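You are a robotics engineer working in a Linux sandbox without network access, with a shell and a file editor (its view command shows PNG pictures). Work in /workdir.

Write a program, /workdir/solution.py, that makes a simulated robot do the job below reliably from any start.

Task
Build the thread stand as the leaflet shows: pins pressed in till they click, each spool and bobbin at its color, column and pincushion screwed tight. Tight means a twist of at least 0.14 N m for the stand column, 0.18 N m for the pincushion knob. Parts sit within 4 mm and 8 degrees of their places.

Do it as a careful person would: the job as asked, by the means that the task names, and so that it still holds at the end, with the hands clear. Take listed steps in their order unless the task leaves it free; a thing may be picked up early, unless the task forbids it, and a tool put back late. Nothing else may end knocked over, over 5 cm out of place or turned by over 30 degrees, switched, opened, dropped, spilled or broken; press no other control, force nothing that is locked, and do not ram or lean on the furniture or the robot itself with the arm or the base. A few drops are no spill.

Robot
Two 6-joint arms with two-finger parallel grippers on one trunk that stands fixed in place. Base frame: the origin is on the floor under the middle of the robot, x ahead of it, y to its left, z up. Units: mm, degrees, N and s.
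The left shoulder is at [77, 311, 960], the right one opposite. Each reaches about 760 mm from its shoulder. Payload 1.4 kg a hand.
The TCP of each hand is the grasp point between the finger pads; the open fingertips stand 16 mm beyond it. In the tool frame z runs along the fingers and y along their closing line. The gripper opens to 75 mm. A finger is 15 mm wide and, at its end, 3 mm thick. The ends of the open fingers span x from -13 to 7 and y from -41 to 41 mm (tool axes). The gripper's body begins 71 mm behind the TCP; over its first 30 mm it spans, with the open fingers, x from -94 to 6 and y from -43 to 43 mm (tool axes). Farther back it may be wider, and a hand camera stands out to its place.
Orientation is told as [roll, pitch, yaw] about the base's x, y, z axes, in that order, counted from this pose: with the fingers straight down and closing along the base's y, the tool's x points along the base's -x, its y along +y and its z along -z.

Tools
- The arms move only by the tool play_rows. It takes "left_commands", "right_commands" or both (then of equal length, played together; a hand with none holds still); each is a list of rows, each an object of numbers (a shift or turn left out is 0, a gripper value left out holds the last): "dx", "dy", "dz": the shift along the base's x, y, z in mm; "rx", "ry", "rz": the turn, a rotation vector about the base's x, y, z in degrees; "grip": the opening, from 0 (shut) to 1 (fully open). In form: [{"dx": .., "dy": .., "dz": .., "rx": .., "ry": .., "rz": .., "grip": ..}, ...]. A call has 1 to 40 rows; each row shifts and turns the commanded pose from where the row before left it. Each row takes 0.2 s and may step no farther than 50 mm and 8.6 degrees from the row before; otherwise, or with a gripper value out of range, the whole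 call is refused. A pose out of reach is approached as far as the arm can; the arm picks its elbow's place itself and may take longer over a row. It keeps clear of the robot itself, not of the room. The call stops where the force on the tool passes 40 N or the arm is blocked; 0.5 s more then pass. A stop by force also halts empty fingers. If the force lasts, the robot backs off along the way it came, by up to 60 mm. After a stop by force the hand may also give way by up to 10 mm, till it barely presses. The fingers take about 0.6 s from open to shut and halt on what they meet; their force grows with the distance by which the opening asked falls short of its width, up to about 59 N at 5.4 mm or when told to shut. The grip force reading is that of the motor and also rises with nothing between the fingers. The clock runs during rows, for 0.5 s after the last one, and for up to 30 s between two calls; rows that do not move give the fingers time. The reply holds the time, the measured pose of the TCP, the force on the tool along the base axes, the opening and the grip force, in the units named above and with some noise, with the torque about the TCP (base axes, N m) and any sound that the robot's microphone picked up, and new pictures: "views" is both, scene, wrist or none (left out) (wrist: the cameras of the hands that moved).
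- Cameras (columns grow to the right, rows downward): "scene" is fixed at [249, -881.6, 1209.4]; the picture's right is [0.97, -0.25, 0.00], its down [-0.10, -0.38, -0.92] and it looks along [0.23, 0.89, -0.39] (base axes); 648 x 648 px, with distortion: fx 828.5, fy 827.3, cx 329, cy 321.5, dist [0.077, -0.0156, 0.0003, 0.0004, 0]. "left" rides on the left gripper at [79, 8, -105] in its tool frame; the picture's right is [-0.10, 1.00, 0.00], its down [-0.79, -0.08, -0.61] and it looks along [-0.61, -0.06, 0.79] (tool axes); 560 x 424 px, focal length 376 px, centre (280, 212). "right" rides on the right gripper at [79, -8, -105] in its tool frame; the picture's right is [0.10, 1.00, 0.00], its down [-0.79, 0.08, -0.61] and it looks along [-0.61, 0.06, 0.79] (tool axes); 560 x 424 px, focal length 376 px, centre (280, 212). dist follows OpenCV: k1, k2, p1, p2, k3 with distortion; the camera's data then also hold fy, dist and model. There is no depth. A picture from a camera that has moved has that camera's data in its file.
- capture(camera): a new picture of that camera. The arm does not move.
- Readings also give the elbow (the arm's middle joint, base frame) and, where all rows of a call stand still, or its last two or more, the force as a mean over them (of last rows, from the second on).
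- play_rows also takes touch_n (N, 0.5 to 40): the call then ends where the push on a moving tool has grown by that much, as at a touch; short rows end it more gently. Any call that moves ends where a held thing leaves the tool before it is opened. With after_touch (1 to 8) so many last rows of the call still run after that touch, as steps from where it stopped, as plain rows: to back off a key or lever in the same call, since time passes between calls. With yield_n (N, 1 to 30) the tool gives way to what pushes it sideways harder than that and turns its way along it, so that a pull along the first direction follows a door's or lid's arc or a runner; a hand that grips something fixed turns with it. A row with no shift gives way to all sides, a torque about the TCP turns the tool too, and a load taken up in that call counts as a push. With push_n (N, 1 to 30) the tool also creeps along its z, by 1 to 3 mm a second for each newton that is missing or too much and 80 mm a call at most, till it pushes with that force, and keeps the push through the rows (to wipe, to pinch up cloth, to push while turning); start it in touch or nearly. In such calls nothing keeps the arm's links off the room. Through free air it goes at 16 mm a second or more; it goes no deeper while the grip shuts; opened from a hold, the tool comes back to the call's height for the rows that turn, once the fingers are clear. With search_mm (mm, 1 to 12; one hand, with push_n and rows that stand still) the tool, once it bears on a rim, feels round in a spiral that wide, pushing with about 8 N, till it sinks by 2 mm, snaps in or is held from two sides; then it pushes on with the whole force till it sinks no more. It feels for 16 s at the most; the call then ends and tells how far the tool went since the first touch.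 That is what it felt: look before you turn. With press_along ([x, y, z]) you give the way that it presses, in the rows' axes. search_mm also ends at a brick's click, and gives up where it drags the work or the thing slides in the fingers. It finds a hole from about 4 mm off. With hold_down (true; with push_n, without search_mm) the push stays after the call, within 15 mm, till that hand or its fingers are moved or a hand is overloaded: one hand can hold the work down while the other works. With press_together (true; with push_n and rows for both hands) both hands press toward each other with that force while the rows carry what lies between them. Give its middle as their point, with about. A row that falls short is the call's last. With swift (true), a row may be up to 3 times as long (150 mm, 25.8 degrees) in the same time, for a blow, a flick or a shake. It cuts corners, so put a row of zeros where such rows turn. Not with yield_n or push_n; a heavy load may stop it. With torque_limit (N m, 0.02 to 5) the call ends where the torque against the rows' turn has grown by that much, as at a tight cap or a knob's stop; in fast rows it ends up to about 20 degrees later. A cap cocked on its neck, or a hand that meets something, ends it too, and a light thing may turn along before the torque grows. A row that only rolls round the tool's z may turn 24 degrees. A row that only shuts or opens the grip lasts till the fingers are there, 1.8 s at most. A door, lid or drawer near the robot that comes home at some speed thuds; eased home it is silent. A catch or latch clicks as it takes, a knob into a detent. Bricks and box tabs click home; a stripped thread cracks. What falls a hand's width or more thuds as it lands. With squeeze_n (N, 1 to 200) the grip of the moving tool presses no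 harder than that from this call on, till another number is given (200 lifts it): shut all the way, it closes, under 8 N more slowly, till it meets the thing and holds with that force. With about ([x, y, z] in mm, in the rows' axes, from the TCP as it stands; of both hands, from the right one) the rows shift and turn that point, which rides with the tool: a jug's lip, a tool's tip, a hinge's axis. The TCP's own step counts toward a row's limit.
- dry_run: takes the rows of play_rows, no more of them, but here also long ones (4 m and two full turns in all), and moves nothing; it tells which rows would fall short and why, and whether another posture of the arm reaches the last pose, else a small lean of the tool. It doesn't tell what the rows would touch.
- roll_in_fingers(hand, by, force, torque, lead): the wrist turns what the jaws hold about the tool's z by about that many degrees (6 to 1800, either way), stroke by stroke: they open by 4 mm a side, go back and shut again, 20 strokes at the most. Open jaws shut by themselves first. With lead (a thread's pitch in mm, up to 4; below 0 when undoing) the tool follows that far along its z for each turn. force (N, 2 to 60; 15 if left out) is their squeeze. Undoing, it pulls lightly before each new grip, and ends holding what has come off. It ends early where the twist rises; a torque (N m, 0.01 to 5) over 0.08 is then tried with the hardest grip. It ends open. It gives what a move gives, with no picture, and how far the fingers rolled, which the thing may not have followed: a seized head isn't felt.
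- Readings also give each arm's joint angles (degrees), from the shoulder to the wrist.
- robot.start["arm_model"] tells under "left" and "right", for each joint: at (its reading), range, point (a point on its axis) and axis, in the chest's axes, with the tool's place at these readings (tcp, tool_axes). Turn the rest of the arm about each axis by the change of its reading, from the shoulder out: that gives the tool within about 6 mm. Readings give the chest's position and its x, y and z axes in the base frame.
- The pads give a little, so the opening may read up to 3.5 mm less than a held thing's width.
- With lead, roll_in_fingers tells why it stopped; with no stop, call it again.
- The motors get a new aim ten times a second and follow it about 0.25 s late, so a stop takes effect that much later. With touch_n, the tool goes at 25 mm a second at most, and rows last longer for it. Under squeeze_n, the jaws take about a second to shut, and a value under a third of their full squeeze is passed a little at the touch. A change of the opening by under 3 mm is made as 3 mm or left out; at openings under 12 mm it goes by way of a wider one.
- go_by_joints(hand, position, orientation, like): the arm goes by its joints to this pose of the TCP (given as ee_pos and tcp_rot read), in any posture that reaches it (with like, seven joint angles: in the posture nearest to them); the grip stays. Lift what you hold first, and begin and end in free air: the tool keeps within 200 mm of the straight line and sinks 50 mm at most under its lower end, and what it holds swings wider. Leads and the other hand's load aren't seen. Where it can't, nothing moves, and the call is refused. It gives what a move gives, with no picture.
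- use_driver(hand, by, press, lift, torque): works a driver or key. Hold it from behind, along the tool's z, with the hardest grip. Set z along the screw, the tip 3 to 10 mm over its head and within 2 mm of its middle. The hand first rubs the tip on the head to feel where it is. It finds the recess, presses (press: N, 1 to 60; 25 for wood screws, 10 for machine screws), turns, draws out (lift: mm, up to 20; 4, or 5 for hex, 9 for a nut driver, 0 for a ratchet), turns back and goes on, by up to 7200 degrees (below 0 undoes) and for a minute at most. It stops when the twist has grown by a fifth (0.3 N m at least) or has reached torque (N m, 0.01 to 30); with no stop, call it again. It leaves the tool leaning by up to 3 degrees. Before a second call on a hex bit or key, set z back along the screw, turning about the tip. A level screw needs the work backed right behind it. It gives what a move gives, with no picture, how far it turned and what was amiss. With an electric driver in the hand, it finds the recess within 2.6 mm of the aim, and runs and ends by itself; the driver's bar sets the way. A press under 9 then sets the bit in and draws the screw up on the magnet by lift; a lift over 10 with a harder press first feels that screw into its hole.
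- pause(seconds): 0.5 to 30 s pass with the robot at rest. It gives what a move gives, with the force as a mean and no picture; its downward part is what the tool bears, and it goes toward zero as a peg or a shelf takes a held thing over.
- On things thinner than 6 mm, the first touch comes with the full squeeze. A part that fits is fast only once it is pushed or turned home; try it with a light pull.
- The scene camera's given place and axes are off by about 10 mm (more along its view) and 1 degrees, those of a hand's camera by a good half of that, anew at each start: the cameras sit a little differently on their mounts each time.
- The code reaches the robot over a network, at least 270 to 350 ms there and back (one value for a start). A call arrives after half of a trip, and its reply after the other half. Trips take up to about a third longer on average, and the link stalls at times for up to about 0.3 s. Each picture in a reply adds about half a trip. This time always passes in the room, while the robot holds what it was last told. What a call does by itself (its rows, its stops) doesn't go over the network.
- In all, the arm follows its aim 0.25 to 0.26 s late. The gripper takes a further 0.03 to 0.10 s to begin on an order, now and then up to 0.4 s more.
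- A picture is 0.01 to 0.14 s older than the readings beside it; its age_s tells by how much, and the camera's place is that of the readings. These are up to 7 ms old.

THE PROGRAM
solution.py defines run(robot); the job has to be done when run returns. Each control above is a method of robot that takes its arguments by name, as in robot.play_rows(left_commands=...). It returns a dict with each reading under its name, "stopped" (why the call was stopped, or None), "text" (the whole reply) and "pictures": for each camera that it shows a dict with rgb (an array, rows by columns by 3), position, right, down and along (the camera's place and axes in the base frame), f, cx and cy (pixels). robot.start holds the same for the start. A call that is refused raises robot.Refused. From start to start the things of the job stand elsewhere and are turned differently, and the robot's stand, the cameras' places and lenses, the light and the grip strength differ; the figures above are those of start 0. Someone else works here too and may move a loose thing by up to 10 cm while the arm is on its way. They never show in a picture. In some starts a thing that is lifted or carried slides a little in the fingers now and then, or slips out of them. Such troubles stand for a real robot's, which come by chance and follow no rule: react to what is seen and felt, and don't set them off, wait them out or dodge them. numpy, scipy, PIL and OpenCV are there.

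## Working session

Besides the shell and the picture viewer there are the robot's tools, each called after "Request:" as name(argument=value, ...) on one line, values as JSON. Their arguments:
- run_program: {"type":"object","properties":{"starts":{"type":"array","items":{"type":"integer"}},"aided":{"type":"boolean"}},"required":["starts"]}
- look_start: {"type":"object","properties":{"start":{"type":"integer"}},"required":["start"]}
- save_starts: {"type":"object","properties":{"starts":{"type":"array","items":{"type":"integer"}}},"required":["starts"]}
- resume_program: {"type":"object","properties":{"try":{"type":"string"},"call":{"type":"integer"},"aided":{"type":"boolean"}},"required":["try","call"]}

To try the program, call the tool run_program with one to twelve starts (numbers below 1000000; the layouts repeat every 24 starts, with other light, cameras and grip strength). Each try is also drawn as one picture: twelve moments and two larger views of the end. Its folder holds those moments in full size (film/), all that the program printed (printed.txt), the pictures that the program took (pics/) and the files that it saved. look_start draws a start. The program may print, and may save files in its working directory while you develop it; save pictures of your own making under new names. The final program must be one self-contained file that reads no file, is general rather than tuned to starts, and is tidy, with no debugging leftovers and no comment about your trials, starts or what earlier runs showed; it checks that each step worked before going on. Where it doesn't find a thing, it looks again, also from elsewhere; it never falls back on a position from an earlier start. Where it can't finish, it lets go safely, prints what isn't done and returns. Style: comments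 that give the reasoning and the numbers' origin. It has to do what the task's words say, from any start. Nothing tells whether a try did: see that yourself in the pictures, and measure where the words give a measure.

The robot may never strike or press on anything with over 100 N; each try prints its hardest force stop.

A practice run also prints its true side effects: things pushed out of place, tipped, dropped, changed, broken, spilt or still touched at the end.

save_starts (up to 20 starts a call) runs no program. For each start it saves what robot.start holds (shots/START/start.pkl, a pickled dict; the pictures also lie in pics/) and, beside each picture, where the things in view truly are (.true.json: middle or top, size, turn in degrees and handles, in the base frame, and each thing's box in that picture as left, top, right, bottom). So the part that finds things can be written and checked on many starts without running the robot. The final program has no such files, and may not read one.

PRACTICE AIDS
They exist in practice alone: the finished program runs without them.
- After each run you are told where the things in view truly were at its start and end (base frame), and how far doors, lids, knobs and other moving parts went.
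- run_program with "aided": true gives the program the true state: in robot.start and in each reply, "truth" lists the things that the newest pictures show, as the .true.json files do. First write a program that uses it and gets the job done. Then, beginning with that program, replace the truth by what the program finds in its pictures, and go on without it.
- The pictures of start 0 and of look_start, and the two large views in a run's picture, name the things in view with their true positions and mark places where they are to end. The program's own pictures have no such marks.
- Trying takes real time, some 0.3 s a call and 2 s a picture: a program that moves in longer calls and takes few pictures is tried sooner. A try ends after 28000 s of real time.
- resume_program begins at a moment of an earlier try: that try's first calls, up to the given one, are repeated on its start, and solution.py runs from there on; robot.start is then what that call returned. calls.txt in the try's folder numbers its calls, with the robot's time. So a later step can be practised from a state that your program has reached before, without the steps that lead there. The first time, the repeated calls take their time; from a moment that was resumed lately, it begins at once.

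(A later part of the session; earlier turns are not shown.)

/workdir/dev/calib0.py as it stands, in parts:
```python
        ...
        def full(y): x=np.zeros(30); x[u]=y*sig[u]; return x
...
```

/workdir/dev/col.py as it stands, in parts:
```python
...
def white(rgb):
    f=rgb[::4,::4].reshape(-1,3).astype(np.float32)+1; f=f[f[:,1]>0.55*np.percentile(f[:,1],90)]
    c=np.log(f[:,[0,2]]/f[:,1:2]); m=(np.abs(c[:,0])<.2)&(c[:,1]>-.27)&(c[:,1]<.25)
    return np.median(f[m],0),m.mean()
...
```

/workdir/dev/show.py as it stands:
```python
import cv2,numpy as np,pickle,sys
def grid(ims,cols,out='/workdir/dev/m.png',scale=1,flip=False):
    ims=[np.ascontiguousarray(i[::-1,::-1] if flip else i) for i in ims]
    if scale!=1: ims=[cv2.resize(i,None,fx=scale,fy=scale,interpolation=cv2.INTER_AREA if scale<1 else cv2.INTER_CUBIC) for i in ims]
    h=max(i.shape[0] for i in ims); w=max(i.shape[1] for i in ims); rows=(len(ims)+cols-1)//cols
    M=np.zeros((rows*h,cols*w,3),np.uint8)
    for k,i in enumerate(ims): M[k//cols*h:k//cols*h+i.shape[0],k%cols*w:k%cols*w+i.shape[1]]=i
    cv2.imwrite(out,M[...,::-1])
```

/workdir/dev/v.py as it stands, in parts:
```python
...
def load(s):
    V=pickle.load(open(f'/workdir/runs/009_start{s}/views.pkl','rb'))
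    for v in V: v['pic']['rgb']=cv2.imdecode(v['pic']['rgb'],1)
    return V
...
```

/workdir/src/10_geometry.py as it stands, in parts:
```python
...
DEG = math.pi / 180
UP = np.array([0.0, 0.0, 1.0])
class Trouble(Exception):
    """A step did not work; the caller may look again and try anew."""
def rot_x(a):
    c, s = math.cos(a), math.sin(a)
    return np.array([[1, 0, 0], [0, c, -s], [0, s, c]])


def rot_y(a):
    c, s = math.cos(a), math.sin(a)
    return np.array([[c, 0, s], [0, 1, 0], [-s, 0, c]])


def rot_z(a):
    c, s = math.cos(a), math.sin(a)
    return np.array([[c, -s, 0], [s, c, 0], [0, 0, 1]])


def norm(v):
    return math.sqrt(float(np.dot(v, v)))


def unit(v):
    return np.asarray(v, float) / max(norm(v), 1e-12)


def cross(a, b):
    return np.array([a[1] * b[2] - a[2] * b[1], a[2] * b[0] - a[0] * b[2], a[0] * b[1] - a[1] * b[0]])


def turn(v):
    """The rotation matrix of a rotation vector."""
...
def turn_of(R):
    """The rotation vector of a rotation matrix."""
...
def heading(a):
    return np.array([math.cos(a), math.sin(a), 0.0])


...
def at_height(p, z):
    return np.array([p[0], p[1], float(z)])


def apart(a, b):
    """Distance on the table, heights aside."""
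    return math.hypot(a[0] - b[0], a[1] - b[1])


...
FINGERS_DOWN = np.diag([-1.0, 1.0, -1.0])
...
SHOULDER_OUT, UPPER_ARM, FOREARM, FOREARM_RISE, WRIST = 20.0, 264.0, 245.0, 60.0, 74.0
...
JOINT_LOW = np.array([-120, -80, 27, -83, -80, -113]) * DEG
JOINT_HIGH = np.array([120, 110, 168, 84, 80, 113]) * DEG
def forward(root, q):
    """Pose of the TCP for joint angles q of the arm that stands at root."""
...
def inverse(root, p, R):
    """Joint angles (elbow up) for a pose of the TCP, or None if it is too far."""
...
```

View /workdir/dev/m.png

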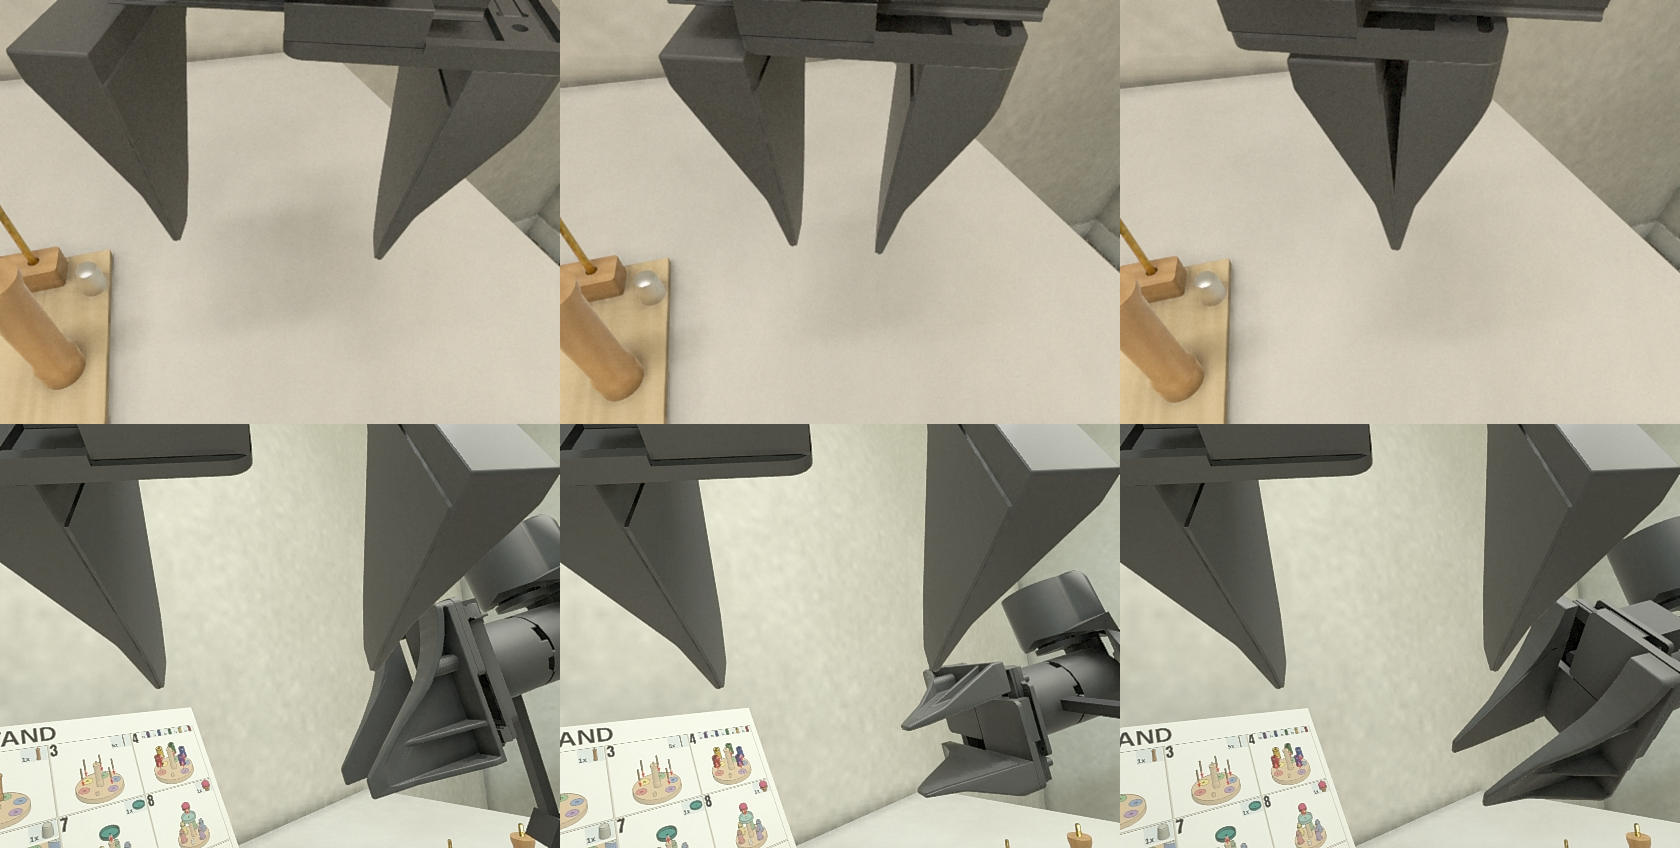

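```bash
cd /workdir && cat > src/20_hand.py <<'E'


# ---------------------------------------------------------------------------
# The hand's shape, in the tool frame. The task gives the finger ends and the
# body; the rest is measured from pictures that one hand took of the other.
# ---------------------------------------------------------------------------

FULL_OPENING = 75.0
# Cuts through a finger: z, from x, to x, and its thickness at these two ends.
FINGER_CUTS = np.array([(16, -6, 3.5, 3, 3), (1, -20, 3.5, 4, 6), (-9, -26, 3.5, 5, 8),
                        (-22, -34, 3.5, 8, 14), (-43, -51, 3.5, 14, 23), (-50, -64, 4, 17, 26),
                        (-64, -92, 4, 20, 26)], float)
# The corner of a finger's end that the camera sees as its apex (x, y beyond the pad, z).
FINGER_APEX = np.array([3.0, 1.3, 16.0])
# The carriage that the fingers ride on begins here (x, z).
CARRIAGE_EDGE = (12.0, -62.0)


def finger_corners(cut, opening, side):
    z, back, front, thin, thick = cut
    corners = np.array([(back, 0, z), (front, 0, z), (back, thin, z), (front, thick, z)])
    return (corners + [0, opening / 2, 0]) * [1, side, 1]


def camera_mount(sign):
    """Place and axes (right, down, along) of a hand's camera as the task gives them."""
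    along = unit([-0.6092, -0.0597 * sign, 0.7908])
    right = unit([-0.0974 * sign, 0.9953, 0.0])
    down = unit(cross(along, right))
    return np.array([79.0, 8.0 * sign, -105.0]), np.array([cross(down, along), down, along]).T
E
cat > src/30_arm.py <<'E'


# ---------------------------------------------------------------------------
# The arms
# ---------------------------------------------------------------------------

# What lies between an arm's readings and its true pose, with the value that is
# expected and its spread. The task tells of some mm and 2 to 6 degrees in all,
# and of about 5 mm and 0.6 degrees for the camera's mount.
OFFSETS, BACKLASH, SAG = slice(0, 6), slice(6, 12), slice(12, 15)
FOOT_SHIFT, FOOT_TURN, LENS_SHIFT, LENS_TURN = (slice(i, i + 3) for i in (15, 18, 21, 24))
ERROR_MEAN = np.r_[np.zeros(6), np.array([-.15, -.06, -.02, -.04, -.11, -.1, .45, -.5, .2]) * DEG,
                   np.zeros(12)]
ERROR_SPREAD = np.r_[np.array([2, 2, 2, 4, 4, 4] + [.06] * 6 + [.3] * 3) * DEG,
                     [12] * 3, [.7 * DEG] * 3, [6] * 3, [.6 * DEG] * 3]
# A joint sticks till its command leads it by about this much, backward and forward.
FRICTION_LEAD = np.array([[-.5, -2.0, -1.4, -1.1, -.7, -.7], [.5, 1.4, 1.0, 1.1, .7, .7]]) * DEG
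# N mm for each radian that a command leads beyond that, from pressing on the table.
STIFFNESS = np.array([80, 80, 80, 20, 10, 10]) * 1000.0
# How far each joint moves the fingers (mm per radian), roughly.
LEVERS = np.array([500, 520, 400, 230, 170, 60.0])
ROW_KEYS = ("dx", "dy", "dz", "rx", "ry", "rz")


def gravity_levers(q):
    """How far out the weight hangs from shoulder, elbow and wrist, about 1 at full reach."""
    fore = q[1] + q[2] - math.pi / 2
    level = math.cos(fore + q[3])
    elbow = FOREARM * math.cos(fore) + FOREARM_RISE * math.sin(fore) + WRIST * level
    wrist = (WRIST + 130 * math.cos(q[4])) * level
    return np.array([(UPPER_ARM * math.sin(q[1]) + elbow) / 400, elbow / 400, wrist / 200])


class Arm:
    """One arm. Poses are true ones, as far as `errors` has been calibrated."""

    def __init__(self, robot, side):
        self.robot, self.side = robot, side
        self.sign = 1 if side == "left" else -1
        self.root = np.array([60.0, 300.0 * self.sign, 960.0])
        self.mount = camera_mount(self.sign)
        self.errors = ERROR_MEAN.copy()
        self.lead = FRICTION_LEAD.copy()
        self.going = np.zeros(6)
        self.white = None
        self.read(robot.start)
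        self.command = self.motors.copy()

    # -- Readings and poses

    def read(self, reply):
        """The joints are worked out from the TCP's reading, which has finer steps than theirs."""
        roll, pitch, yaw = np.array(reply[self.side + "_tcp_rot"]) * DEG
        R = rot_z(yaw) @ rot_y(pitch) @ rot_x(roll) @ FINGERS_DOWN
        self.motors = inverse(self.root, np.array(reply[self.side + "_ee_pos"]), R)
        self.opening = reply[self.side + "_gripper_width"]
        self.reply = reply

    @property
    def q(self):
        """The links' angles: they trail the motors by their backlash."""
        return self.motors + self.errors[BACKLASH] * self.going

    def pose_at(self, q, errors=None):
        e = self.errors if errors is None else errors
        true = q + e[OFFSETS]
        true[1:4] += e[SAG] * gravity_levers(true)
        p, R = forward(np.zeros(3), true)
        foot = turn(e[FOOT_TURN])
        return self.root + e[FOOT_SHIFT] + foot @ p, foot @ R

    def pose(self):
        return self.pose_at(self.q)

    def lens(self, errors=None):
        """The camera's pose in the tool frame."""
        e = self.errors if errors is None else errors
        return self.mount[0] + e[LENS_SHIFT], turn(e[LENS_TURN]) @ self.mount[1]

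    def joints_for(self, p, R):
        """Link angles for a true pose, or None where the arm cannot take it."""
        e = self.errors
        foot = turn(-e[FOOT_TURN])
        q = inverse(np.zeros(3), foot @ (p - self.root - e[FOOT_SHIFT]), foot @ R)
        if q is None:
            return None
        q[1:4] -= e[SAG] * gravity_levers(q)
        q -= e[OFFSETS]
        return q if (q > JOINT_LOW).all() and (q < JOINT_HIGH).all() else None

    # -- Moves

    def send(self, commands, **options):
        """Play joint commands as rows, split where a row would pass 50 mm or 8.6 degrees."""
        rows, last = [], self.command
        p, R = forward(self.root, last)
        for command in commands:
            p1, R1 = forward(self.root, command)
            parts = int(max(norm(p1 - p) / 45, norm(turn_of(R1 @ R.T)) / (7.8 * DEG))) + 1
            for part in range(1, parts + 1):
                between = last + (command - last) * part / parts
                p1, R1 = forward(self.root, between)
                step = np.r_[p1 - p, turn_of(R1 @ R.T) / DEG]
                rows.append((dict(zip(ROW_KEYS, step.tolist())), between))
                p, R = p1, R1
            last = command
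        for first in range(0, len(rows), 40):
            chunk = rows[first:first + 40]
            before = self.motors
            self.read(self.robot.play_rows(**{self.side + "_commands": [r for r, _ in chunk]}, **options))
            self.command = chunk[-1][1]
            if self.reply["stopped"]:
                self.take_hold()
                raise Trouble(f"the {self.side} arm was stopped: {self.reply['stopped']}")
            # A joint whose command stands well to one side of it was last driven that way.
            lead = self.command - self.motors - self.lead.mean(0)
            driven = (abs(self.motors - before) > 0.08 * DEG) & (abs(lead) > 0.2 * np.ptp(self.lead, axis=0))
            self.going = np.where(driven, np.sign(lead), self.going)

    def take_hold(self):
        """After a stop the commanded pose is unknown, so it is set anew where the arm is."""
        self.read(self.robot.go_by_joints(hand=self.side, position=self.reply[self.side + "_ee_pos"],
                                          orientation=self.reply[self.side + "_tcp_rot"]))

    def follow(self, goals, slack=0.25, free=True, **options):
        """Pass through link angles, a row each, with every joint led by its friction.

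        A joint that is within `slack` mm of its goal is left standing. In free air
        the lead that each joint ends with is kept for the next move.
        """
        at, command, commands = self.q, self.command, []
        going, moved = np.zeros(6), np.zeros(6)
        for goal in goals:
            off = goal - at
            moving = (abs(off) * LEVERS > slack) | (off * going > 0)
            moved = np.where(moving & (off * going < 0), 0, moved) + off * moving
            going = np.where(moving, np.sign(off), going)
            at = np.where(moving, goal, at)
            lead = np.where(going > 0, self.lead[1], self.lead[0]) - self.errors[BACKLASH] * going
            command = np.where(moving, goal + lead, command)
            commands.append(command)
        before = self.motors
        self.send(commands + [command], **options)
        if free:
            lead = self.command - self.motors
            slid = abs(self.motors - before) > 0.06 * DEG
            for j in np.flatnonzero(going):
                k = int(going[j] > 0)
                # A joint that stuck shows only that its friction is at least this large.
                self.lead[k, j] = lead[j] + (0 if slid[j] else going[j] * 0.03 * DEG)
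            self.lead = np.clip(self.lead, FRICTION_LEAD - 1.2 * DEG, FRICTION_LEAD + 1.2 * DEG)

    def grip(self, opening, **options):
        row = {"grip": float(np.clip(opening / FULL_OPENING, 0, 1))}
        self.read(self.robot.play_rows(**{self.side + "_commands": [row]}, **options))

    def settle(self, p, R, within=0.5, tries=6):
        """Correct what friction has left over, till the TCP is that near; returns the miss."""
        goal = self.joints_for(p, R)
        if goal is None:
            raise Trouble("a pose is out of reach")
        for attempt in range(tries + 1):
            miss = norm(self.pose()[0] - p)
            if attempt == tries or (miss < within and norm((goal - self.q) * LEVERS) < 2 * within):
                return miss
            self.follow([goal], slack=within / 2.5)


def paced(corners, speed):
    """Rows along a line of joint angles, at up to `speed` mm a second, easing in and out."""
    corners = np.array(corners)
    poses = [forward(np.zeros(3), q) for q in corners]
    # A turn counts as the way of a point 250 mm off its axis.
    ways = [max(norm(b[0] - a[0]), 250 * norm(turn_of(b[1] @ a[1].T)), 200 * abs(step).max(), 1e-6)
            for a, b, step in zip(poses, poses[1:], np.diff(corners, axis=0))]
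    along = np.r_[0, np.cumsum(ways)]
    row = 0.2 * speed
    count = 1
    while True:
        ease = np.minimum(0.35 * np.arange(1, count + 1), 0.12 * np.arange(count, 0, -1) ** 1.5)
        steps = np.minimum(row, ease * max(row, 20))
        if steps.sum() >= along[-1]:
            break
        count += 1
    marks = np.cumsum(steps) * along[-1] / steps.sum()
    return list(np.array([np.interp(marks, along, joint) for joint in corners.T]).T)
E
cat > src/40_view.py <<'E'


# ---------------------------------------------------------------------------
# Pictures
# ---------------------------------------------------------------------------

(RED, YELLOW, GREEN, BLUE, PURPLE, TEAL, PINK,
 WOOD, BOARD, BRASS, PALE, DARK, HIDDEN) = (1 << i for i in range(13))
# Hue (degrees), saturation and brightness of each material, with the table as white.
MATERIALS = {RED: (350, 16, .5, 1, .12, 9), YELLOW: (41, 62, .5, 1, .2, 9),
             GREEN: (85, 155, .28, 1, .1, 9), BLUE: (205, 238, .36, 1, .1, 9),
             PURPLE: (252, 310, .28, 1, .1, 9), TEAL: (160, 200, .2, 1, .1, 9),
             PINK: (322, 354, .3, .72, .15, 9), WOOD: (20, 36, .38, .8, .18, 9),
             BOARD: (30, 44, .2, .47, .4, 9), BRASS: (34, 58, .55, 1, .15, 9),
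             PALE: (0, 360, 0, .2, .35, 9), DARK: (0, 360, 0, 1, 0, .33)}


class View:
    """A picture from a hand camera, with the arm's readings when it was taken."""

    def __init__(self, arm, picture):
        self.arm, self.opening = arm, arm.opening
        self.motors, self.going = arm.motors, arm.going
        self.f, self.centre = picture["f"], np.array([picture["cx"], picture["cy"]]) - 0.5
        self.image = self.balanced(picture["rgb"])
        hue, saturation, value = cv2.split(cv2.cvtColor(cv2.GaussianBlur(self.image, (0, 0), 0.7),
                                                        cv2.COLOR_RGB2HSV))
        self.labels = np.zeros(hue.shape, np.uint16)
        for bit, (h0, h1, s0, s1, v0, v1) in MATERIALS.items():
            in_hue = (hue >= h0) & (hue <= h1) if h0 < h1 else (hue >= h0) | (hue <= h1)
            self.labels[in_hue & (saturation >= s0) & (saturation <= s1) & (value >= v0) & (value <= v1)] |= bit
        self.place()

    def balanced(self, rgb):
        """Scale the channels so that the table, which is bright and nearly grey, is 1."""
        some = rgb[::4, ::4].reshape(-1, 3).astype(np.float32) + 1
        some = some[some[:, 1] > 0.55 * np.percentile(some[:, 1], 90)]
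        red, blue = np.log(some[:, [0, 2]] / some[:, 1:2]).T
        grey = some[(abs(red) < 0.2) & (blue > -0.27) & (blue < 0.25)]
        if len(grey) > 1200 or self.arm.white is None:
            self.arm.white = np.median(grey if len(grey) else some, axis=0)
        return rgb.astype(np.float32) / self.arm.white

    def camera(self, errors):
        """The tool's and the camera's poses under a calibration."""
        p, R = self.arm.pose_at(self.motors + errors[BACKLASH] * self.going, errors)
        shift, axes = self.arm.lens(errors)
        return (p, R), (p + R @ shift, R @ axes)

    def place(self):
        """Take up the arm's present calibration, and blank out the hand and the border."""
        self.tool, (self.eye, self.axes) = self.camera(self.arm.errors)
        p, R = self.tool
        hand = np.zeros(self.labels.shape, np.uint8)
        pieces = [np.vstack([finger_corners(cut, self.opening, side) for cut in pair])
                  for side in (-1, 1) for pair in zip(FINGER_CUTS, FINGER_CUTS[1:])]
        x, z = CARRIAGE_EDGE
        pieces.append(np.array([(x, y, depth) for y in (-80, 80) for depth in (z, -110)]))
        for piece in pieces:
            hull = cv2.convexHull(self.project(p + piece @ R.T).round().astype(np.int32))
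            cv2.fillConvexPoly(hand, hull, 1)
        hand[[0, -1]] = hand[:, [0, -1]] = 1
        self.labels &= HIDDEN - 1
        self.labels[cv2.dilate(hand, np.ones((5, 5), np.uint8)) > 0] |= HIDDEN

    def project(self, points):
        local = (points - self.eye) @ self.axes
        return local[..., :2] / np.maximum(local[..., 2:], 1.0) * self.f + self.centre

    def labels_at(self, pixels):
        rows, columns = self.labels.shape
        return self.labels[np.clip(pixels[..., 1] + 0.5, 0, rows - 1).astype(int),
                           np.clip(pixels[..., 0] + 0.5, 0, columns - 1).astype(int)]

    def edges(self, outline, reach):
        """Look for each point of an outline along its normal, up to `reach` pixels off.

        An outline holds points, their tangents, a way into the material on one side,
        that material, and the one on the other side (0: any other). Returns which points
        are in sight, which were found, and their normals and pixels.
        """
        points, tangents, inward, inner, outer = outline
        pixels = self.project(points)
        along = self.project(points + 0.1 * tangents) - pixels
        normals = along[:, ::-1] * [1, -1] / (np.hypot(*along.T)[:, None] + 1e-9)
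        normals[((self.project(points + 0.1 * inward) - pixels) * normals).sum(1) > 0] *= -1
        # Half-pixel steps; 6 more at each end for telling the materials.
        offsets = np.arange(-2 * reach - 6, 2 * reach + 7) / 2
        lines = (pixels[:, None] + normals[:, None] * offsets[:, None]).astype(np.float32)
        colours = cv2.remap(self.image, lines, None, cv2.INTER_LINEAR, borderMode=cv2.BORDER_REPLICATE)
        labels = self.labels_at(lines)
        count = len(offsets) - 12

        def share(mask, *shifts):
            return sum(mask[:, 6 + s:6 + s + count].astype(np.float32) for s in shifts) / len(shifts)

        is_inner = (labels & inner[:, None]) > 0
        is_outer = np.where(outer[:, None] > 0, (labels & outer[:, None]) > 0, ~is_inner)
        hidden = (labels & HIDDEN) > 0
        slope = np.zeros(labels.shape, np.float32)
        slope[:, 1:-1] = np.sqrt(((colours[:, 2:] - colours[:, :-2]) ** 2).sum(2))
        peaks = np.zeros_like(hidden)
        peaks[:, 1:-1] = (slope[:, 1:-1] >= slope[:, 2:]) & (slope[:, 1:-1] > slope[:, :-2])
        fitting = share(is_inner, -3, -4, -6) * (0.25 + 0.75 * share(is_outer, 3, 4, 6))
        merit = share(peaks & (slope > 0.035), 0) * np.sqrt(share(slope, 0)) * fitting
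        merit *= (share(hidden, -2, 0, 2) == 0) * (1 - 0.5 * (offsets[6:-6] / reach) ** 2)
        best = merit.argmax(1)
        index = np.arange(len(points))
        # The edge lies at the middle of the slope's hump.
        near = best[:, None] + np.arange(3, 10)
        hump = np.maximum(slope[index[:, None], near] - 0.55 * slope[index, best + 6][:, None], 0) + 1e-9
        found_at = (hump * offsets[near]).sum(1) / hump.sum(1)
        in_sight = ~hidden[:, len(offsets) // 2]
        return in_sight, in_sight & (merit[index, best] > 0.04), normals, pixels + normals * found_at[:, None]
E
cat > src/50_things.py <<'E'


# ---------------------------------------------------------------------------
# The parts: all are turned shapes, so a profile tells what is seen of them
# from any side and how near a point is to them.
# ---------------------------------------------------------------------------

TABLE, BOARD_TOP, BASE_TOP = 750.0, 758.0, 770.0


class Shape:
    """A profile of (radius, height, material) runs from the axis at the foot round to the
    axis at the top. A material reaches from its corner to the next. The origin is at half height."""

    def __init__(self, name, profile, reversible=False):
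        self.name, self.reversible = name, reversible
        corners = np.array([corner[:2] for corner in profile], float)
        self.radius, self.height = corners[:, 0].max(), corners[:, 1].max()
        self.size = math.hypot(self.radius, self.height / 2)
        self.corners = corners - [0, self.height / 2]
        self.materials = [corner[2] for corner in profile]
        self.runs = np.roll(self.corners, -1, axis=0) - self.corners
        self.lengths = np.hypot(*self.runs.T)
        self.runs /= self.lengths[:, None]
        # A table of signed distances in steps of 0.25 mm, to 12 mm outside the part.
        self.origin = np.array([0.0, -self.height / 2 - 12])
        solid = np.zeros((int(4 * self.height) + 97, int(4 * self.radius) + 49), np.uint8)
        cv2.fillPoly(solid, [np.round((self.corners - self.origin) * 4).astype(np.int32)], 1)
        self.distances = (cv2.distanceTransform(1 - solid, cv2.DIST_L2, 5)
                          - cv2.distanceTransform(solid, cv2.DIST_L2, 5)) / 4

    def distance(self, radius, height):
        rows, columns = self.distances.shape
        column, row = radius * 4 + 0.5, (height - self.origin[1]) * 4 + 0.5
        c, r = np.minimum(column, columns - 1), np.clip(row, 0, rows - 1)
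        return self.distances[r.astype(int), c.astype(int)] + np.hypot(column - c, row - r) / 4

    def outline(self, eye, spacing):
        """The edges that an eye sees (both in the part's own frame), about `spacing` mm apart."""
        far, bearing = math.hypot(eye[0], eye[1]) + 1e-6, math.atan2(eye[1], eye[0])
        outward = self.runs[:, ::-1] * [1, -1]
        # A band faces the eye where gain * cos(angle from the eye's bearing) > level.
        gain = outward[:, 0] * far
        level = outward[:, 0] * self.corners[:, 0] - outward[:, 1] * (eye[2] - self.corners[:, 1])
        found = []
        for i, (r, z) in enumerate(self.corners):
            (dr, dz), (pr, pz) = self.runs[i], self.runs[i - 1]
            here, before = self.materials[i], self.materials[i - 1]
            if abs(level[i]) < abs(gain[i]) and outward[i, 0] > 0 and here:
                count = max(1, round(self.lengths[i] / spacing))
                way = (np.arange(count) + 0.5) * self.lengths[i] / count
                for side in (-1, 1):
                    a = side * math.acos(level[i] / gain[i])
                    found += [(r + dr * s, z + dz * s, a, dr, 0, dz, 0, -side, 0, here, 0) for s in way]
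            if r < 1:
                continue
            bend = pr * dz - pz * dr
            crease = here != before or abs(bend) > 0.8
            count = int(np.clip(2 * math.pi * r / spacing, 10, 90))
            for a in (np.arange(count) + 0.5) * 2 * math.pi / count:
                facing = gain[i] * math.cos(a) > level[i], gain[i - 1] * math.cos(a) > level[i - 1]
                if facing[0] and here and (crease if facing[1] else bend > 0):
                    found.append((r, z, a, 0, 1, 0, dr, 0, dz, here, before * facing[1]))
                elif facing[1] and before and (crease if facing[0] else bend > 0):
                    found.append((r, z, a, 0, 1, 0, -pr, 0, -pz, before, 0))
        rows = np.array(found).reshape(-1, 11)
        c, s = np.cos(rows[:, 2] + bearing), np.sin(rows[:, 2] + bearing)
        points = np.c_[rows[:, 0] * c, rows[:, 0] * s, rows[:, 1]]
        tangents, inward = (np.c_[v[:, 0] * c - v[:, 1] * s, v[:, 0] * s + v[:, 1] * c, v[:, 2]]
                            for v in (rows[:, 3:6], rows[:, 6:9]))
        # Drop what the part itself covers.
        rays = eye - points
        rays /= np.linalg.norm(rays, axis=1)[:, None]
        probes = points[:, None] + rays[:, None] * np.geomspace(1, 2 * self.size, 24)[:, None]
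        clear = self.distance(np.hypot(probes[..., 0], probes[..., 1]), probes[..., 2]).min(1) > -0.6
        return [a[clear] for a in (points, tangents, inward, rows[:, 9].astype(np.uint16),
                                   rows[:, 10].astype(np.uint16))]


# The base, as the leaflet shows it from above: clockwise from the peg, 60 degrees apart.
COLOURS = {"red": RED, "yellow": YELLOW, "green": GREEN, "blue": BLUE, "purple": PURPLE}
SITE_CIRCLE, DISC_RADIUS, DISC_RISE = 57.4, 18.4, 0.6
SITES = {name: SITE_CIRCLE * heading(-60 * DEG * i) for i, name in enumerate(["peg", *COLOURS])}


class BaseShape(Shape):
    """The base adds the rims of its coloured discs, which tell how it is turned."""

    def outline(self, eye, spacing):
        parts = [super().outline(eye, 1.5 * spacing)]
        count = int(np.clip(2 * math.pi * DISC_RADIUS / spacing, 16, 48))
        out = np.array([heading(a) for a in np.arange(count) * 2 * math.pi / count])
        for name, colour in COLOURS.items():
            middle = at_height(SITES[name], self.height / 2 + DISC_RISE)
            parts.append([middle + DISC_RADIUS * out, np.cross(UP, out), -out,
                          np.full(count, colour, np.uint16), np.full(count, WOOD, np.uint16)])
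        return [np.concatenate(column) for column in zip(*parts)]


class Thing:
    """A shape at a pose; its axis points from its foot to its top."""

    def __init__(self, shape, p, R):
        self.shape, self.p, self.R = shape, np.array(p, float), R
        self.support = self.evidence = 0.0

    @property
    def axis(self):
        return self.R[:, 2]

    def at(self, height):
        """The point on the axis that far above the foot."""
        return self.p + self.axis * (height - self.shape.height / 2)

    def distance(self, points):
        offset = points - self.p
        height = offset @ self.axis
        return self.shape.distance(np.sqrt(np.maximum((offset ** 2).sum(-1) - height ** 2, 0)), height)

    def outline(self, view, others=()):
        spacing = max(4 * norm(view.eye - self.p) / view.f, self.shape.size / 18)
        points, tangents, inward, inner, outer = self.shape.outline((view.eye - self.p) @ self.R, spacing)
        points = self.p + points @ self.R.T
        clear = np.ones(len(points), bool)
        for other in others:
            if other is not self:
                clear &= ~other.covers(points, view.eye)
        return points[clear], tangents[clear] @ self.R.T, inward[clear] @ self.R.T, inner[clear], outer[clear]

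    def covers(self, points, eye):
        """Which points the cylinder round this thing hides from an eye."""
        start, ray = (eye - self.p) @ self.R, (points - eye) @ self.R
        a = (ray[:, :2] ** 2).sum(1) + 1e-9
        middle = -ray[:, :2] @ start[:2] / a
        spread = middle ** 2 - (start[:2] @ start[:2] - self.shape.radius ** 2) / a
        half = np.sqrt(np.maximum(spread, 0))
        ends = (np.array([[-0.5], [0.5]]) * self.shape.height - start[2]) / (ray[:, 2] + 1e-9)
        enter, leave = np.maximum(middle - half, ends.min(0)), np.minimum(middle + half, ends.max(0))
        return (spread > 0) & (enter < np.minimum(leave, 0.985)) & (leave > 0)


def fit(guess, views, shifts, turns, reaches=(8, 4, 2), frame=np.eye(3), others=()):
    """Move a guessed thing onto its edges in the pictures, and return it as a new one.

    shifts (mm) and turns (degrees) say how far off the guess may be along and about the
    axes of frame. The result's support is the share of its outline that lies on edges,
    and its evidence the number of such points.
    """
    thing = Thing(guess.shape, guess.p, guess.R)
    prior = np.zeros((6, 6))
    prior[:3, :3] = frame.T / np.array(shifts, float)[:, None]
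    prior[3:, 3:] = frame.T / (np.array(turns, float)[:, None] * DEG)
    for reach in reaches:
        slopes, misses, weights, in_sight = [np.zeros((0, 6))], [np.zeros(0)], [np.zeros(0)], 0
        for view in views:
            outline = thing.outline(view, others)
            if len(outline[0]) == 0:
                continue
            seen, found, normals, pixels = view.edges(outline, reach)
            in_sight += seen.sum()
            points, normals, pixels = outline[0][found], normals[found], pixels[found]
            # How each point's pixel moves along its normal as the point moves.
            local = (points - view.eye) @ view.axes
            slope = np.c_[normals, -(normals * local[:, :2]).sum(1) / local[:, 2]] * (view.f / local[:, 2:])
            slope = slope @ view.axes.T
            slopes.append(np.c_[slope, np.cross(points - thing.p, slope)])
            misses.append(((pixels - view.project(points)) * normals).sum(1))
            # Errors within a picture are related: it counts as 20 points of 0.4 pixels at most.
            weights.append(np.full(len(points), min(1, 20 / max(len(points), 1)) / 0.4 ** 2))
        slopes, misses, weights = np.vstack(slopes), np.concatenate(misses), np.concatenate(weights)
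        drift = prior @ np.r_[thing.p - guess.p, turn_of(thing.R @ guess.R.T)]
        left = misses
        for scale in (reach, reach / 2, reach / 4, reach / 4):
            weighted = slopes.T * (weights / (1 + (left / scale) ** 2) ** 2)
            step = np.linalg.solve(weighted @ slopes + prior.T @ prior, weighted @ misses - prior.T @ drift)
            left = misses - slopes @ step
        thing.p, thing.R = thing.p + step[:3], turn(step[3:]) @ thing.R
        thing.evidence = float(np.exp(-(left / 1.2) ** 2).sum())
        thing.support = thing.evidence / max(in_sight, 1)
        if thing.evidence < 3:
            break
    return thing
E
cat > src/55_shapes.py <<'E'


BASE = BaseShape("base", [(0, 0, 0), (82, 0, WOOD), (82, 20, WOOD), (0, 20, 0)])
E
cat > src/60_calibrate.py <<'E'


# ---------------------------------------------------------------------------
# Calibration: the base is the target, since it is flat, level and well marked.
# ---------------------------------------------------------------------------

# The part of the table that is searched, as a map with cells of 3 mm.
CELL, MAP_CORNER, MAP_SIZE = 3.0, np.array([220.0, -720.0]), (190, 480)


def from_above(view, z):
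    """A picture's labels laid onto the level at height z (rows along y, columns along x)."""
    camera = np.array([[view.f, 0, view.centre[0]], [0, view.f, view.centre[1]], [0, 0, 1]])
    level = np.array([[CELL, 0, 0], [0, CELL, 0], at_height(MAP_CORNER, z) - view.eye]).T
    homography = camera @ view.axes.T @ level
    labels = cv2.warpPerspective(view.labels, homography, MAP_SIZE, borderValue=HIDDEN,
                                 flags=cv2.INTER_NEAREST | cv2.WARP_INVERSE_MAP)
    depth = homography[2]
    behind = np.add.outer(np.arange(MAP_SIZE[1]) * depth[1], np.arange(MAP_SIZE[0]) * depth[0]) + depth[2] < 20
    labels[behind] = HIDDEN
    return labels


def spot_base(view):
    """The base's rough pose in one picture: where the discs' colours best match their ring."""
    labels = from_above(view, BASE_TOP)
    labels[labels & HIDDEN > 0] = 0
    maps = {name: np.pad(cv2.blur((labels & bit > 0).astype(np.float32), (11, 11)), 30)
            for name, bit in COLOURS.items()}
    wood = cv2.blur((labels & WOOD > 0).astype(np.float32), (25, 25))
    best = (0, None, None)
    for yaw in np.arange(36) * 10 * DEG:
        score = wood.copy()
        for name, colour in maps.items():
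            x, y = 30 + np.round(rot_z(yaw) @ SITES[name] / CELL).astype(int)[:2]
            score += np.sqrt(np.maximum(colour[y:y + MAP_SIZE[1], x:x + MAP_SIZE[0]], 0))
        _, top, _, cell = cv2.minMaxLoc(score)
        if top > best[0]:
            best = (top, cell, yaw)
    if best[0] < 2.8:
        return None
    return Thing(BASE, at_height(MAP_CORNER + CELL * np.array(best[1]), BASE_TOP - BASE.height / 2), rot_z(best[2]))


def finger_apexes(views):
    """The pixels of the open fingers' apexes. Only the fingers are dark in all pictures."""
    brightest = cv2.GaussianBlur(np.max([view.image.mean(2) for view in views], axis=0), (0, 0), 0.6)
    p, R = views[0].tool
    apexes = []
    for side in (-1, 1):
        u, v = views[0].project(p + R @ ((FINGER_APEX + [0, views[0].opening / 2, 0]) * [1, side, 1])).astype(int)
        window = cv2.resize(brightest[v - 60:v + 90, u - 70:u + 70], None, fx=4, fy=4)
        dark = window < (np.percentile(window, 5) + np.percentile(window, 70)) / 2
        _, blobs, sizes, _ = cv2.connectedComponentsWithStats(dark.astype(np.uint8))
        finger = blobs == 1 + sizes[1:, cv2.CC_STAT_AREA].argmax()
        # The apex is the first row that is 2 pixels wide; its middle is read 3 pixels on.
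        row = np.argmax(finger.sum(1) >= 8)
        column = np.flatnonzero(finger[row + 12]).mean()
        apexes.append((np.array([column, row]) + 0.5) / 4 - 0.5 + [u - 70, v - 60])
    return np.array(apexes)


class Calibration:
    """Sightings of the base from many postures, and the errors of the arms that explain them."""

    def __init__(self, arms):
        self.arms, self.apexes, self.sightings, self.base = arms, {}, [], None

    def add_fingers(self, views):
        self.apexes[views[0].arm] = (views[0], finger_apexes(views))

    def add(self, view):
        """Measure the base's full pose before the camera; False if too little of it shows."""
        rough = spot_base(view)
        if rough is None:
            return False
        base = fit(rough, [view], (30, 30, 40), (8, 8, 10), reaches=(14, 10, 6, 3, 2, 2))
        if base.support < 0.6 or base.evidence < 120:
            return False
        self.sightings.append((view, (base.p - view.eye) @ view.axes, view.axes.T @ base.R))
        if self.base is None:
            self.base = base
        return True

    def misses(self, arm, errors, place):
        """What is left unexplained of one arm's sightings, in units of their noise."""
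        p, R = at_height(place, BASE_TOP - BASE.height / 2), rot_z(place[2])
        misses = [(errors - ERROR_MEAN) / ERROR_SPREAD]
        for view, seen_at, seen_as in self.sightings:
            if view.arm is arm:
                eye, axes = view.camera(errors)[1]
                misses += [((p - eye) @ axes - seen_at) / 0.35, turn_of(axes @ seen_as @ R.T) / (0.15 * DEG)]
        if arm in self.apexes:
            view, pixels = self.apexes[arm]
            shift, axes = arm.lens(errors)
            for side, pixel in zip((-1, 1), pixels):
                local = ((FINGER_APEX + [0, view.opening / 2, 0]) * [1, side, 1] - shift) @ axes
                misses.append((local[:2] / local[2] * view.f + view.centre - pixel) / 0.4)
        return np.concatenate(misses)

    def solve(self):
        """Fit both arms' errors and the base's place; returns the typical miss in noise units."""
        count = len(ERROR_MEAN)

        def split(x):
            return [x[3 + i * count:3 + (i + 1) * count] * ERROR_SPREAD for i in range(len(self.arms))]

        def all_misses(x):
            return np.concatenate([self.misses(arm, e, x[:3]) for arm, e in zip(self.arms, split(x))])

        place = np.zeros(3) if self.base is None else [*self.base.p[:2], math.atan2(*self.base.R[1::-1, 0])]
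        x = np.r_[place, np.concatenate([arm.errors / ERROR_SPREAD for arm in self.arms])]
        # A plain fit comes near; a robust one then sets aside a sighting that went wrong.
        for loss in ("linear", "cauchy"):
            x = least_squares(all_misses, x, loss=loss, f_scale=3, x_scale="jac", max_nfev=8).x
        for arm, errors in zip(self.arms, split(x)):
            arm.errors = errors
        if self.base is not None:
            self.base = Thing(BASE, at_height(x, BASE_TOP - BASE.height / 2), rot_z(x[2]))
        return float(np.sqrt(np.mean(all_misses(x) ** 2)))
E
cat > dev/build.py <<'E'
"""build.py [tail.py] : src/*.py -> solution.py (with a development tail if given)"""
import glob,sys
s=''.join(open(f).read() for f in sorted(glob.glob('/workdir/src/*.py')))
for t in sys.argv[1:]: s+='\n\n'+open(t).read()
open('/workdir/solution.py','w').write(s); compile(s,'solution.py','exec')
E
cat > dev/off.py <<'E'
"""Offline: exec the sources, fake arms/views from the 009 runs."""
import sys,glob,pickle,time; sys.path.insert(0,'/workdir/dev')
for _f in sorted(glob.glob('/workdir/src/*.py')): exec(compile(open(_f).read(),_f,'exec'))
from show import grid
np.set_printoptions(precision=2,suppress=True,linewidth=200)
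def draw(view,things,reach=3,crop=None,size=300,others=()):
    im=np.clip(view.image*210,0,255).astype(np.uint8)
    if crop is None: k,o=1,np.zeros(2)
    else:
        c=view.project(crop[0]); r=crop[1]*view.f/norm(crop[0]-view.eye); k=size/(2*r); o=c-r
        im=cv2.warpAffine(im,np.array([[1/k,0,o[0]],[0,1/k,o[1]]]),(size,size),flags=cv2.INTER_CUBIC|cv2.WARP_INVERSE_MAP)
    for t in things:
        ol=t.outline(view,others)
        if len(ol[0])==0: continue
        seen,found,n,px=view.edges(ol,reach); uv=view.project(ol[0])
        for a,b,s,f in zip((uv-o)*k,(px-o)*k,seen,found):
            if s: cv2.circle(im,tuple(int(x*16) for x in a),12 if crop else 8,(0,255,0) if f and norm(a-b)/k<1 else (255,0,0),-1,cv2.LINE_AA,4)
    return im
def load9(s):
    import v as _v
    V=_v.load(s)
    class Rb: start=V[0]['r']
    arms={h:Arm(Rb,h) for h in('left','right')}; views=[]
    for v in V:
        a=arms[v['h']]; a.read(v['r']); a.going=np.sign(v['qc']-a.motors-FRICTION_LEAD.mean(0)); w=View(a,v['pic']); w.tag=v['tag']; w.truth=v['r']['truth']; views.append(w)
    return arms,views
def calibrate(arms,views,verbose=False):
    C=Calibration(list(arms.values()))
    for a in arms.values(): C.add_fingers([w for w in views if w.arm is a])
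    C.solve(); [w.place() for w in views]
    ok=[C.add(w) for w in views]; m=C.solve(); [w.place() for w in views]
    if verbose: print(''.join('x' if o else '.' for o in ok),'miss %.2f'%m)
    return C
E
cat > dev/t1.py <<'E'
exec(open('/workdir/dev/off.py').read())
ims=[]
for s in (4,8,9,10,14,20):
    t=time.time(); arms,views=load9(s); t1=time.time(); C=calibrate(arms,views,True); print(s,'t %.1f %.1f'%(t1-t,time.time()-t1),C.base.p,[x['centre'] for x in views[4].truth if 'base' in x['name']])
    for a in arms.values():
        e=a.errors; print('  ',e[:6]/DEG,e[6:12]/DEG,e[12:15]/DEG,e[15:18],e[18:21]/DEG,e[21:24],e[24:]/DEG,C.misses(a,e,[*C.base.p[:2],0])[-4:])
    w=views[6 if s%4 else 17]; im=draw(w,[C.base]); m=(w.labels&HIDDEN>0).astype(np.uint8); im[m-cv2.erode(m,np.ones((3,3),np.uint8))>0]=(0,255,255); ims.append(im)
grid(ims,3,flip=True)
E
python3 dev/t1.py
```

```text
...xxxxxx....xxxxxxx.. miss 1.72
4 t 0.4 1.2 [497.64 -36.87 760.  ] [[504.0, -28.0, 767.0]]
   [-0.56  1.06 -0.05 -0.29 -0.31  0.27] [-0.14 -0.08  0.01 -0.05 -0.14 -0.08] [ 0.78 -0.49  0.09] [-6.24  3.7   2.83] [-0.06 -1.05 -0.07] [ 2.77  1.94 -4.07] [0.37 0.44 0.25] [ 2.99  0.27 -3.07  1.31]
   [-1.25 -0.34 -0.33  5.24  1.88 -3.89] [-0.2  -0.12 -0.03 -0.03 -0.14 -0.09] [ 0.7  -0.49 -0.08] [ 6.24 -3.7  -8.36] [-0.36 -0.21 -0.15] [ 8.25 -3.87 -9.26] [ 0.18 -0.44  0.11] [  1.96   1.54 -16.78  -0.18]
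...xxxxxx.....xxxxxx.. miss 1.93
8 t 0.3 1.2 [533.88   0.35 760.  ] [[525.0, -6.0, 767.0]]
   [ 0.45  0.22  0.67  0.61 -0.71  0.81] [-0.15 -0.05  0.05 -0.12 -0.09 -0.1 ] [ 0.3  -0.51  0.1 ] [4.64 5.41 6.52] [ 1.79 -0.52  0.05] [-3.37 -4.35  5.25] [-0.16  0.03 -0.07] [ 0.58  0.35 -0.34  0.12]
   [ 1.01  1.27 -0.39 -3.08 -0.77 -2.89] [-0.12 -0.06  0.03 -0.05 -0.12 -0.1 ] [ 0.71 -0.5   0.05] [-4.64 -5.41  4.71] [-0.04 -0.96  0.12] [-2.82  3.36 -0.63] [-0.1   0.09  0.25] [ 5.03  0.83 -2.16  0.54]
....xxxxx....xxxxxxx.. miss 7.46
9 t 0.3 1.1 [587.19 -61.49 760.  ] [[588.0, -52.0, 767.0]]
   [-0.31  1.52  0.19  0.1   0.59 -0.44] [-0.13 -0.06 -0.02 -0.06 -0.17 -0.06] [ 0.41 -0.47  0.2 ] [-1.39 -0.3  13.67] [ 0.17  0.04 -0.04] [-1.93 -1.15  2.48] [-0.22 -0.    0.44] [ 1.64  0.26 -1.11  0.47]
   [ -0.06   1.38 -14.65  18.8   -4.06   0.88] [-0.07  0.23  0.03  0.29  0.05  0.01] [ 2.34 -5.8  -6.33] [  1.5    0.35 -62.53] [ 3.75 -0.09 -0.01] [-3.24 -6.42 -5.34] [-0.83  2.57  1.12] [ 2.24  7.67  0.83 -2.67]
..xxxxxxx......xxxxx.. miss 2.22
10 t 0.2 1.2 [512.14 108.86 760.  ] [[510.0, 95.0, 767.0]]
   [ 0.9  -0.42  0.39  3.46  1.62 -1.25] [-0.18 -0.08 -0.02 -0.06 -0.12 -0.09] [ 0.48 -0.4   0.14] [ 9.06  1.13 -8.47] [ 0.5  -0.62  0.11] [-4.12  0.19 -2.81] [0.01 0.12 0.11] [  6.49   0.62 -22.2    0.19]
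   [ 1.75 -0.55  0.6  -4.29 -1.08 -2.64] [ 0.07 -0.04 -0.01 -0.03 -0.16 -0.07] [ 0.5  -0.49  0.2 ] [-9.06 -1.13 -1.35] [ 0.08 -0.51  0.2 ] [-5.55 -7.11  0.7 ] [0.32 0.57 0.09] [ 1.19  0.63 -1.5   0.31]
..xxxxxxx......xxxxxx. miss 2.08
14 t 0.3 1.3 [534.15 139.64 760.  ] [[528.0, 148.0, 767.0]]
   [-0.61 -0.27  0.08 -2.33  0.37 -3.93] [-0.15 -0.02 -0.02 -0.07 -0.16 -0.09] [ 0.66 -0.4   0.38] [-4.34 -0.4  -5.61] [ 0.   -0.89 -0.07] [  7.59   4.05 -12.12] [0.44 0.15 0.43] [11.08 -0.16 -8.23  1.06]
   [-0.65 -0.42  0.2   1.69 -0.8  -0.09] [-0.11 -0.09 -0.06  0.   -0.01 -0.1 ] [ 0.59 -0.47  0.28] [ 4.34  0.4  -8.73] [-0.07 -0.78 -0.08] [ 11.38  -3.56 -10.87] [-0.09  0.02  0.14] [17.91  0.11 -1.2   0.58]
x.xxxxxxx......xxxxx.. miss 2.05
20 t 0.3 1.4 [494.18 115.67 760.  ] [[489.0, 112.0, 767.0]]
   [ 0.23 -0.13  0.51 -1.01 -0.01 -1.97] [-0.15 -0.05 -0.05 -0.07 -0.18 -0.12] [ 0.41 -0.44  0.31] [-0.21  2.34 -4.39] [ 0.34 -0.76  0.03] [ 8.55 -0.07  1.72] [0.2  0.14 0.22] [  1.96   0.6  -21.53  -0.14]
   [-0.19 -0.69  0.98 -0.96  1.19 -0.31] [-0.08 -0.06 -0.02 -0.04 -0.13 -0.06] [ 0.46 -0.49  0.18] [ 0.21 -2.34 -2.44] [-0.17 -0.46 -0.02] [-4.89 -5.89  6.54] [ 0.17  0.84 -0.05] [ 1.69  0.88 -2.21  0.26]
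```

View /workdir/dev/m.png

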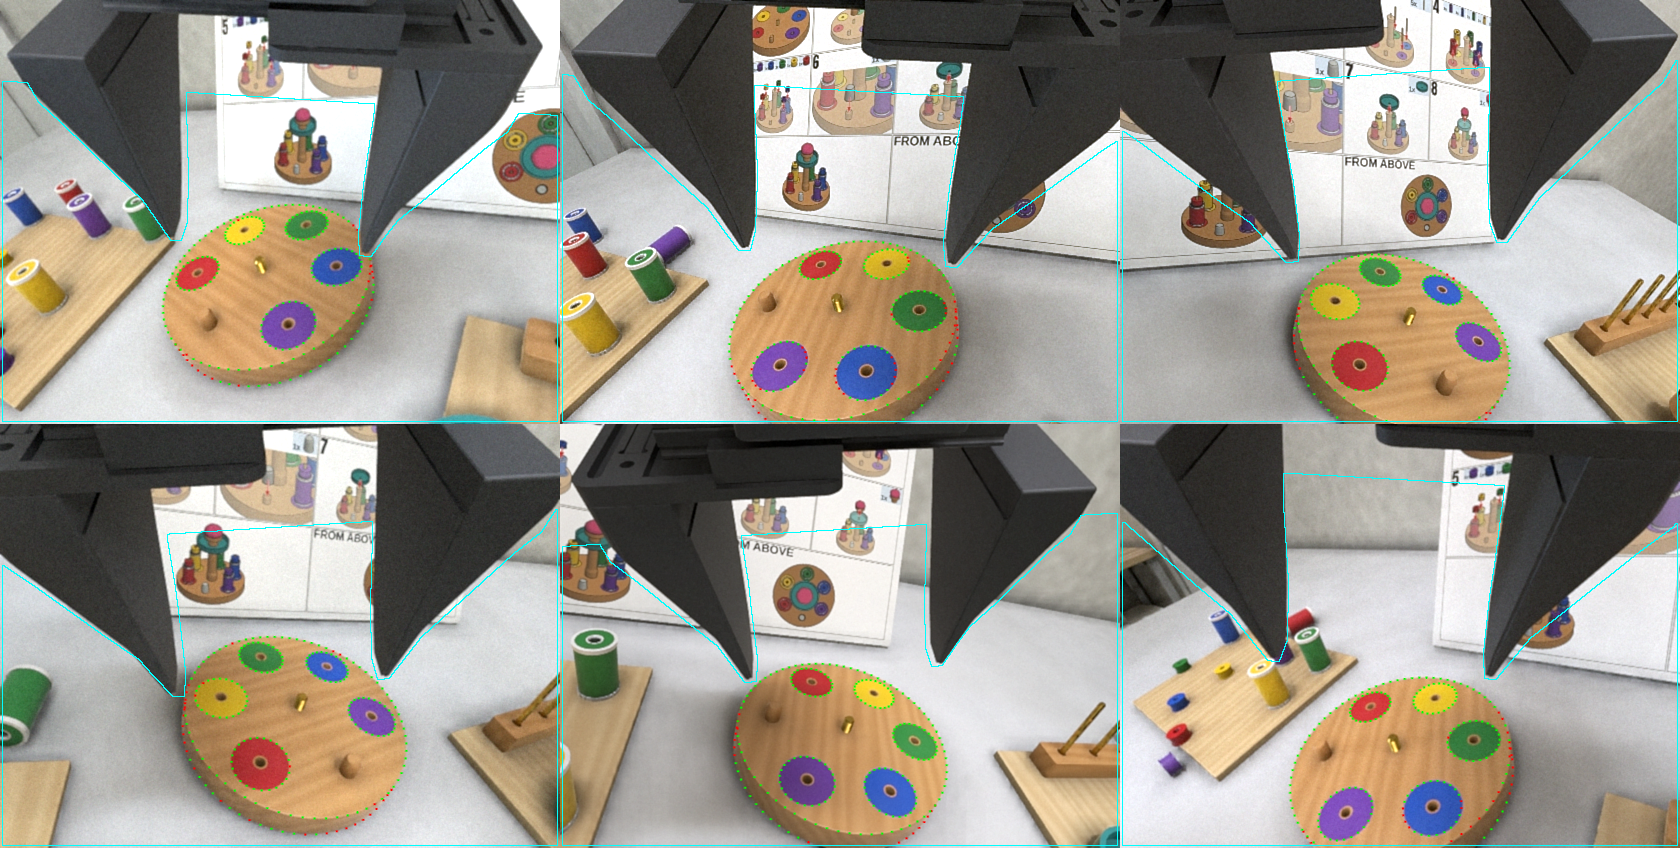

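```bash
cd /workdir && sed -i 's/CARRIAGE_EDGE = (12.0, -62.0)/CARRIAGE_EDGE = (12.0, -71.0)/' src/20_hand.py && cat > dev/t2.py <<'E'
exec(open('/workdir/dev/off.py').read())
ims=[]
for s in (4,9,10,14):
    arms,views=load9(s)
    for a in arms.values():
        V=[w for w in views if w.arm is a]; ap=finger_apexes(V)
        b=np.max([v.image.mean(2) for v in V],axis=0)
        for u in ap:
            k=8; o=u-[15,8]; im=cv2.warpAffine(np.clip(b*200,0,255).astype(np.uint8),np.array([[1/k,0,o[0]],[0,1/k,o[1]]]),(240,200),flags=cv2.INTER_CUBIC|cv2.WARP_INVERSE_MAP)
            im=np.dstack([im]*3); cv2.circle(im,(120,64),3,(255,0,0),-1); ims.append(im)
grid(ims,8)
arms,views=load9(9); C=calibrate(arms,views)
for w,p,R in C.sightings: print(views.index(w),p,norm(p))
E
python3 dev/t2.py
```

```text
3 [-56.57 151.36 497.1 ] 522.7040740809979
4 [  0.85 -73.42 307.58] 316.2271402758113
5 [ -3.59 -88.24 294.02] 306.99847545349155
6 [ -2.75 -92.47 293.09] 307.34416803942264
7 [ -0.95 -89.13 298.24] 311.2761409249722
8 [  5.05 -82.03 303.38] 314.30929398152216
13 [238.52 -22.73 351.5 ] 425.39629383202873
14 [ -9.96 114.96 460.89] 475.1113699659917
15 [ 10.01 -48.25 312.92] 316.7789103060809
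16 [ 12.88 -80.51 286.57] 297.93862562473106
17 [ 15.76 -53.66 293.18] 298.4696986948954
18 [ 12.93 -84.16 304.21] 315.9033212781675
19 [ -3.13 -78.15 312.09] 321.73948397127054
```

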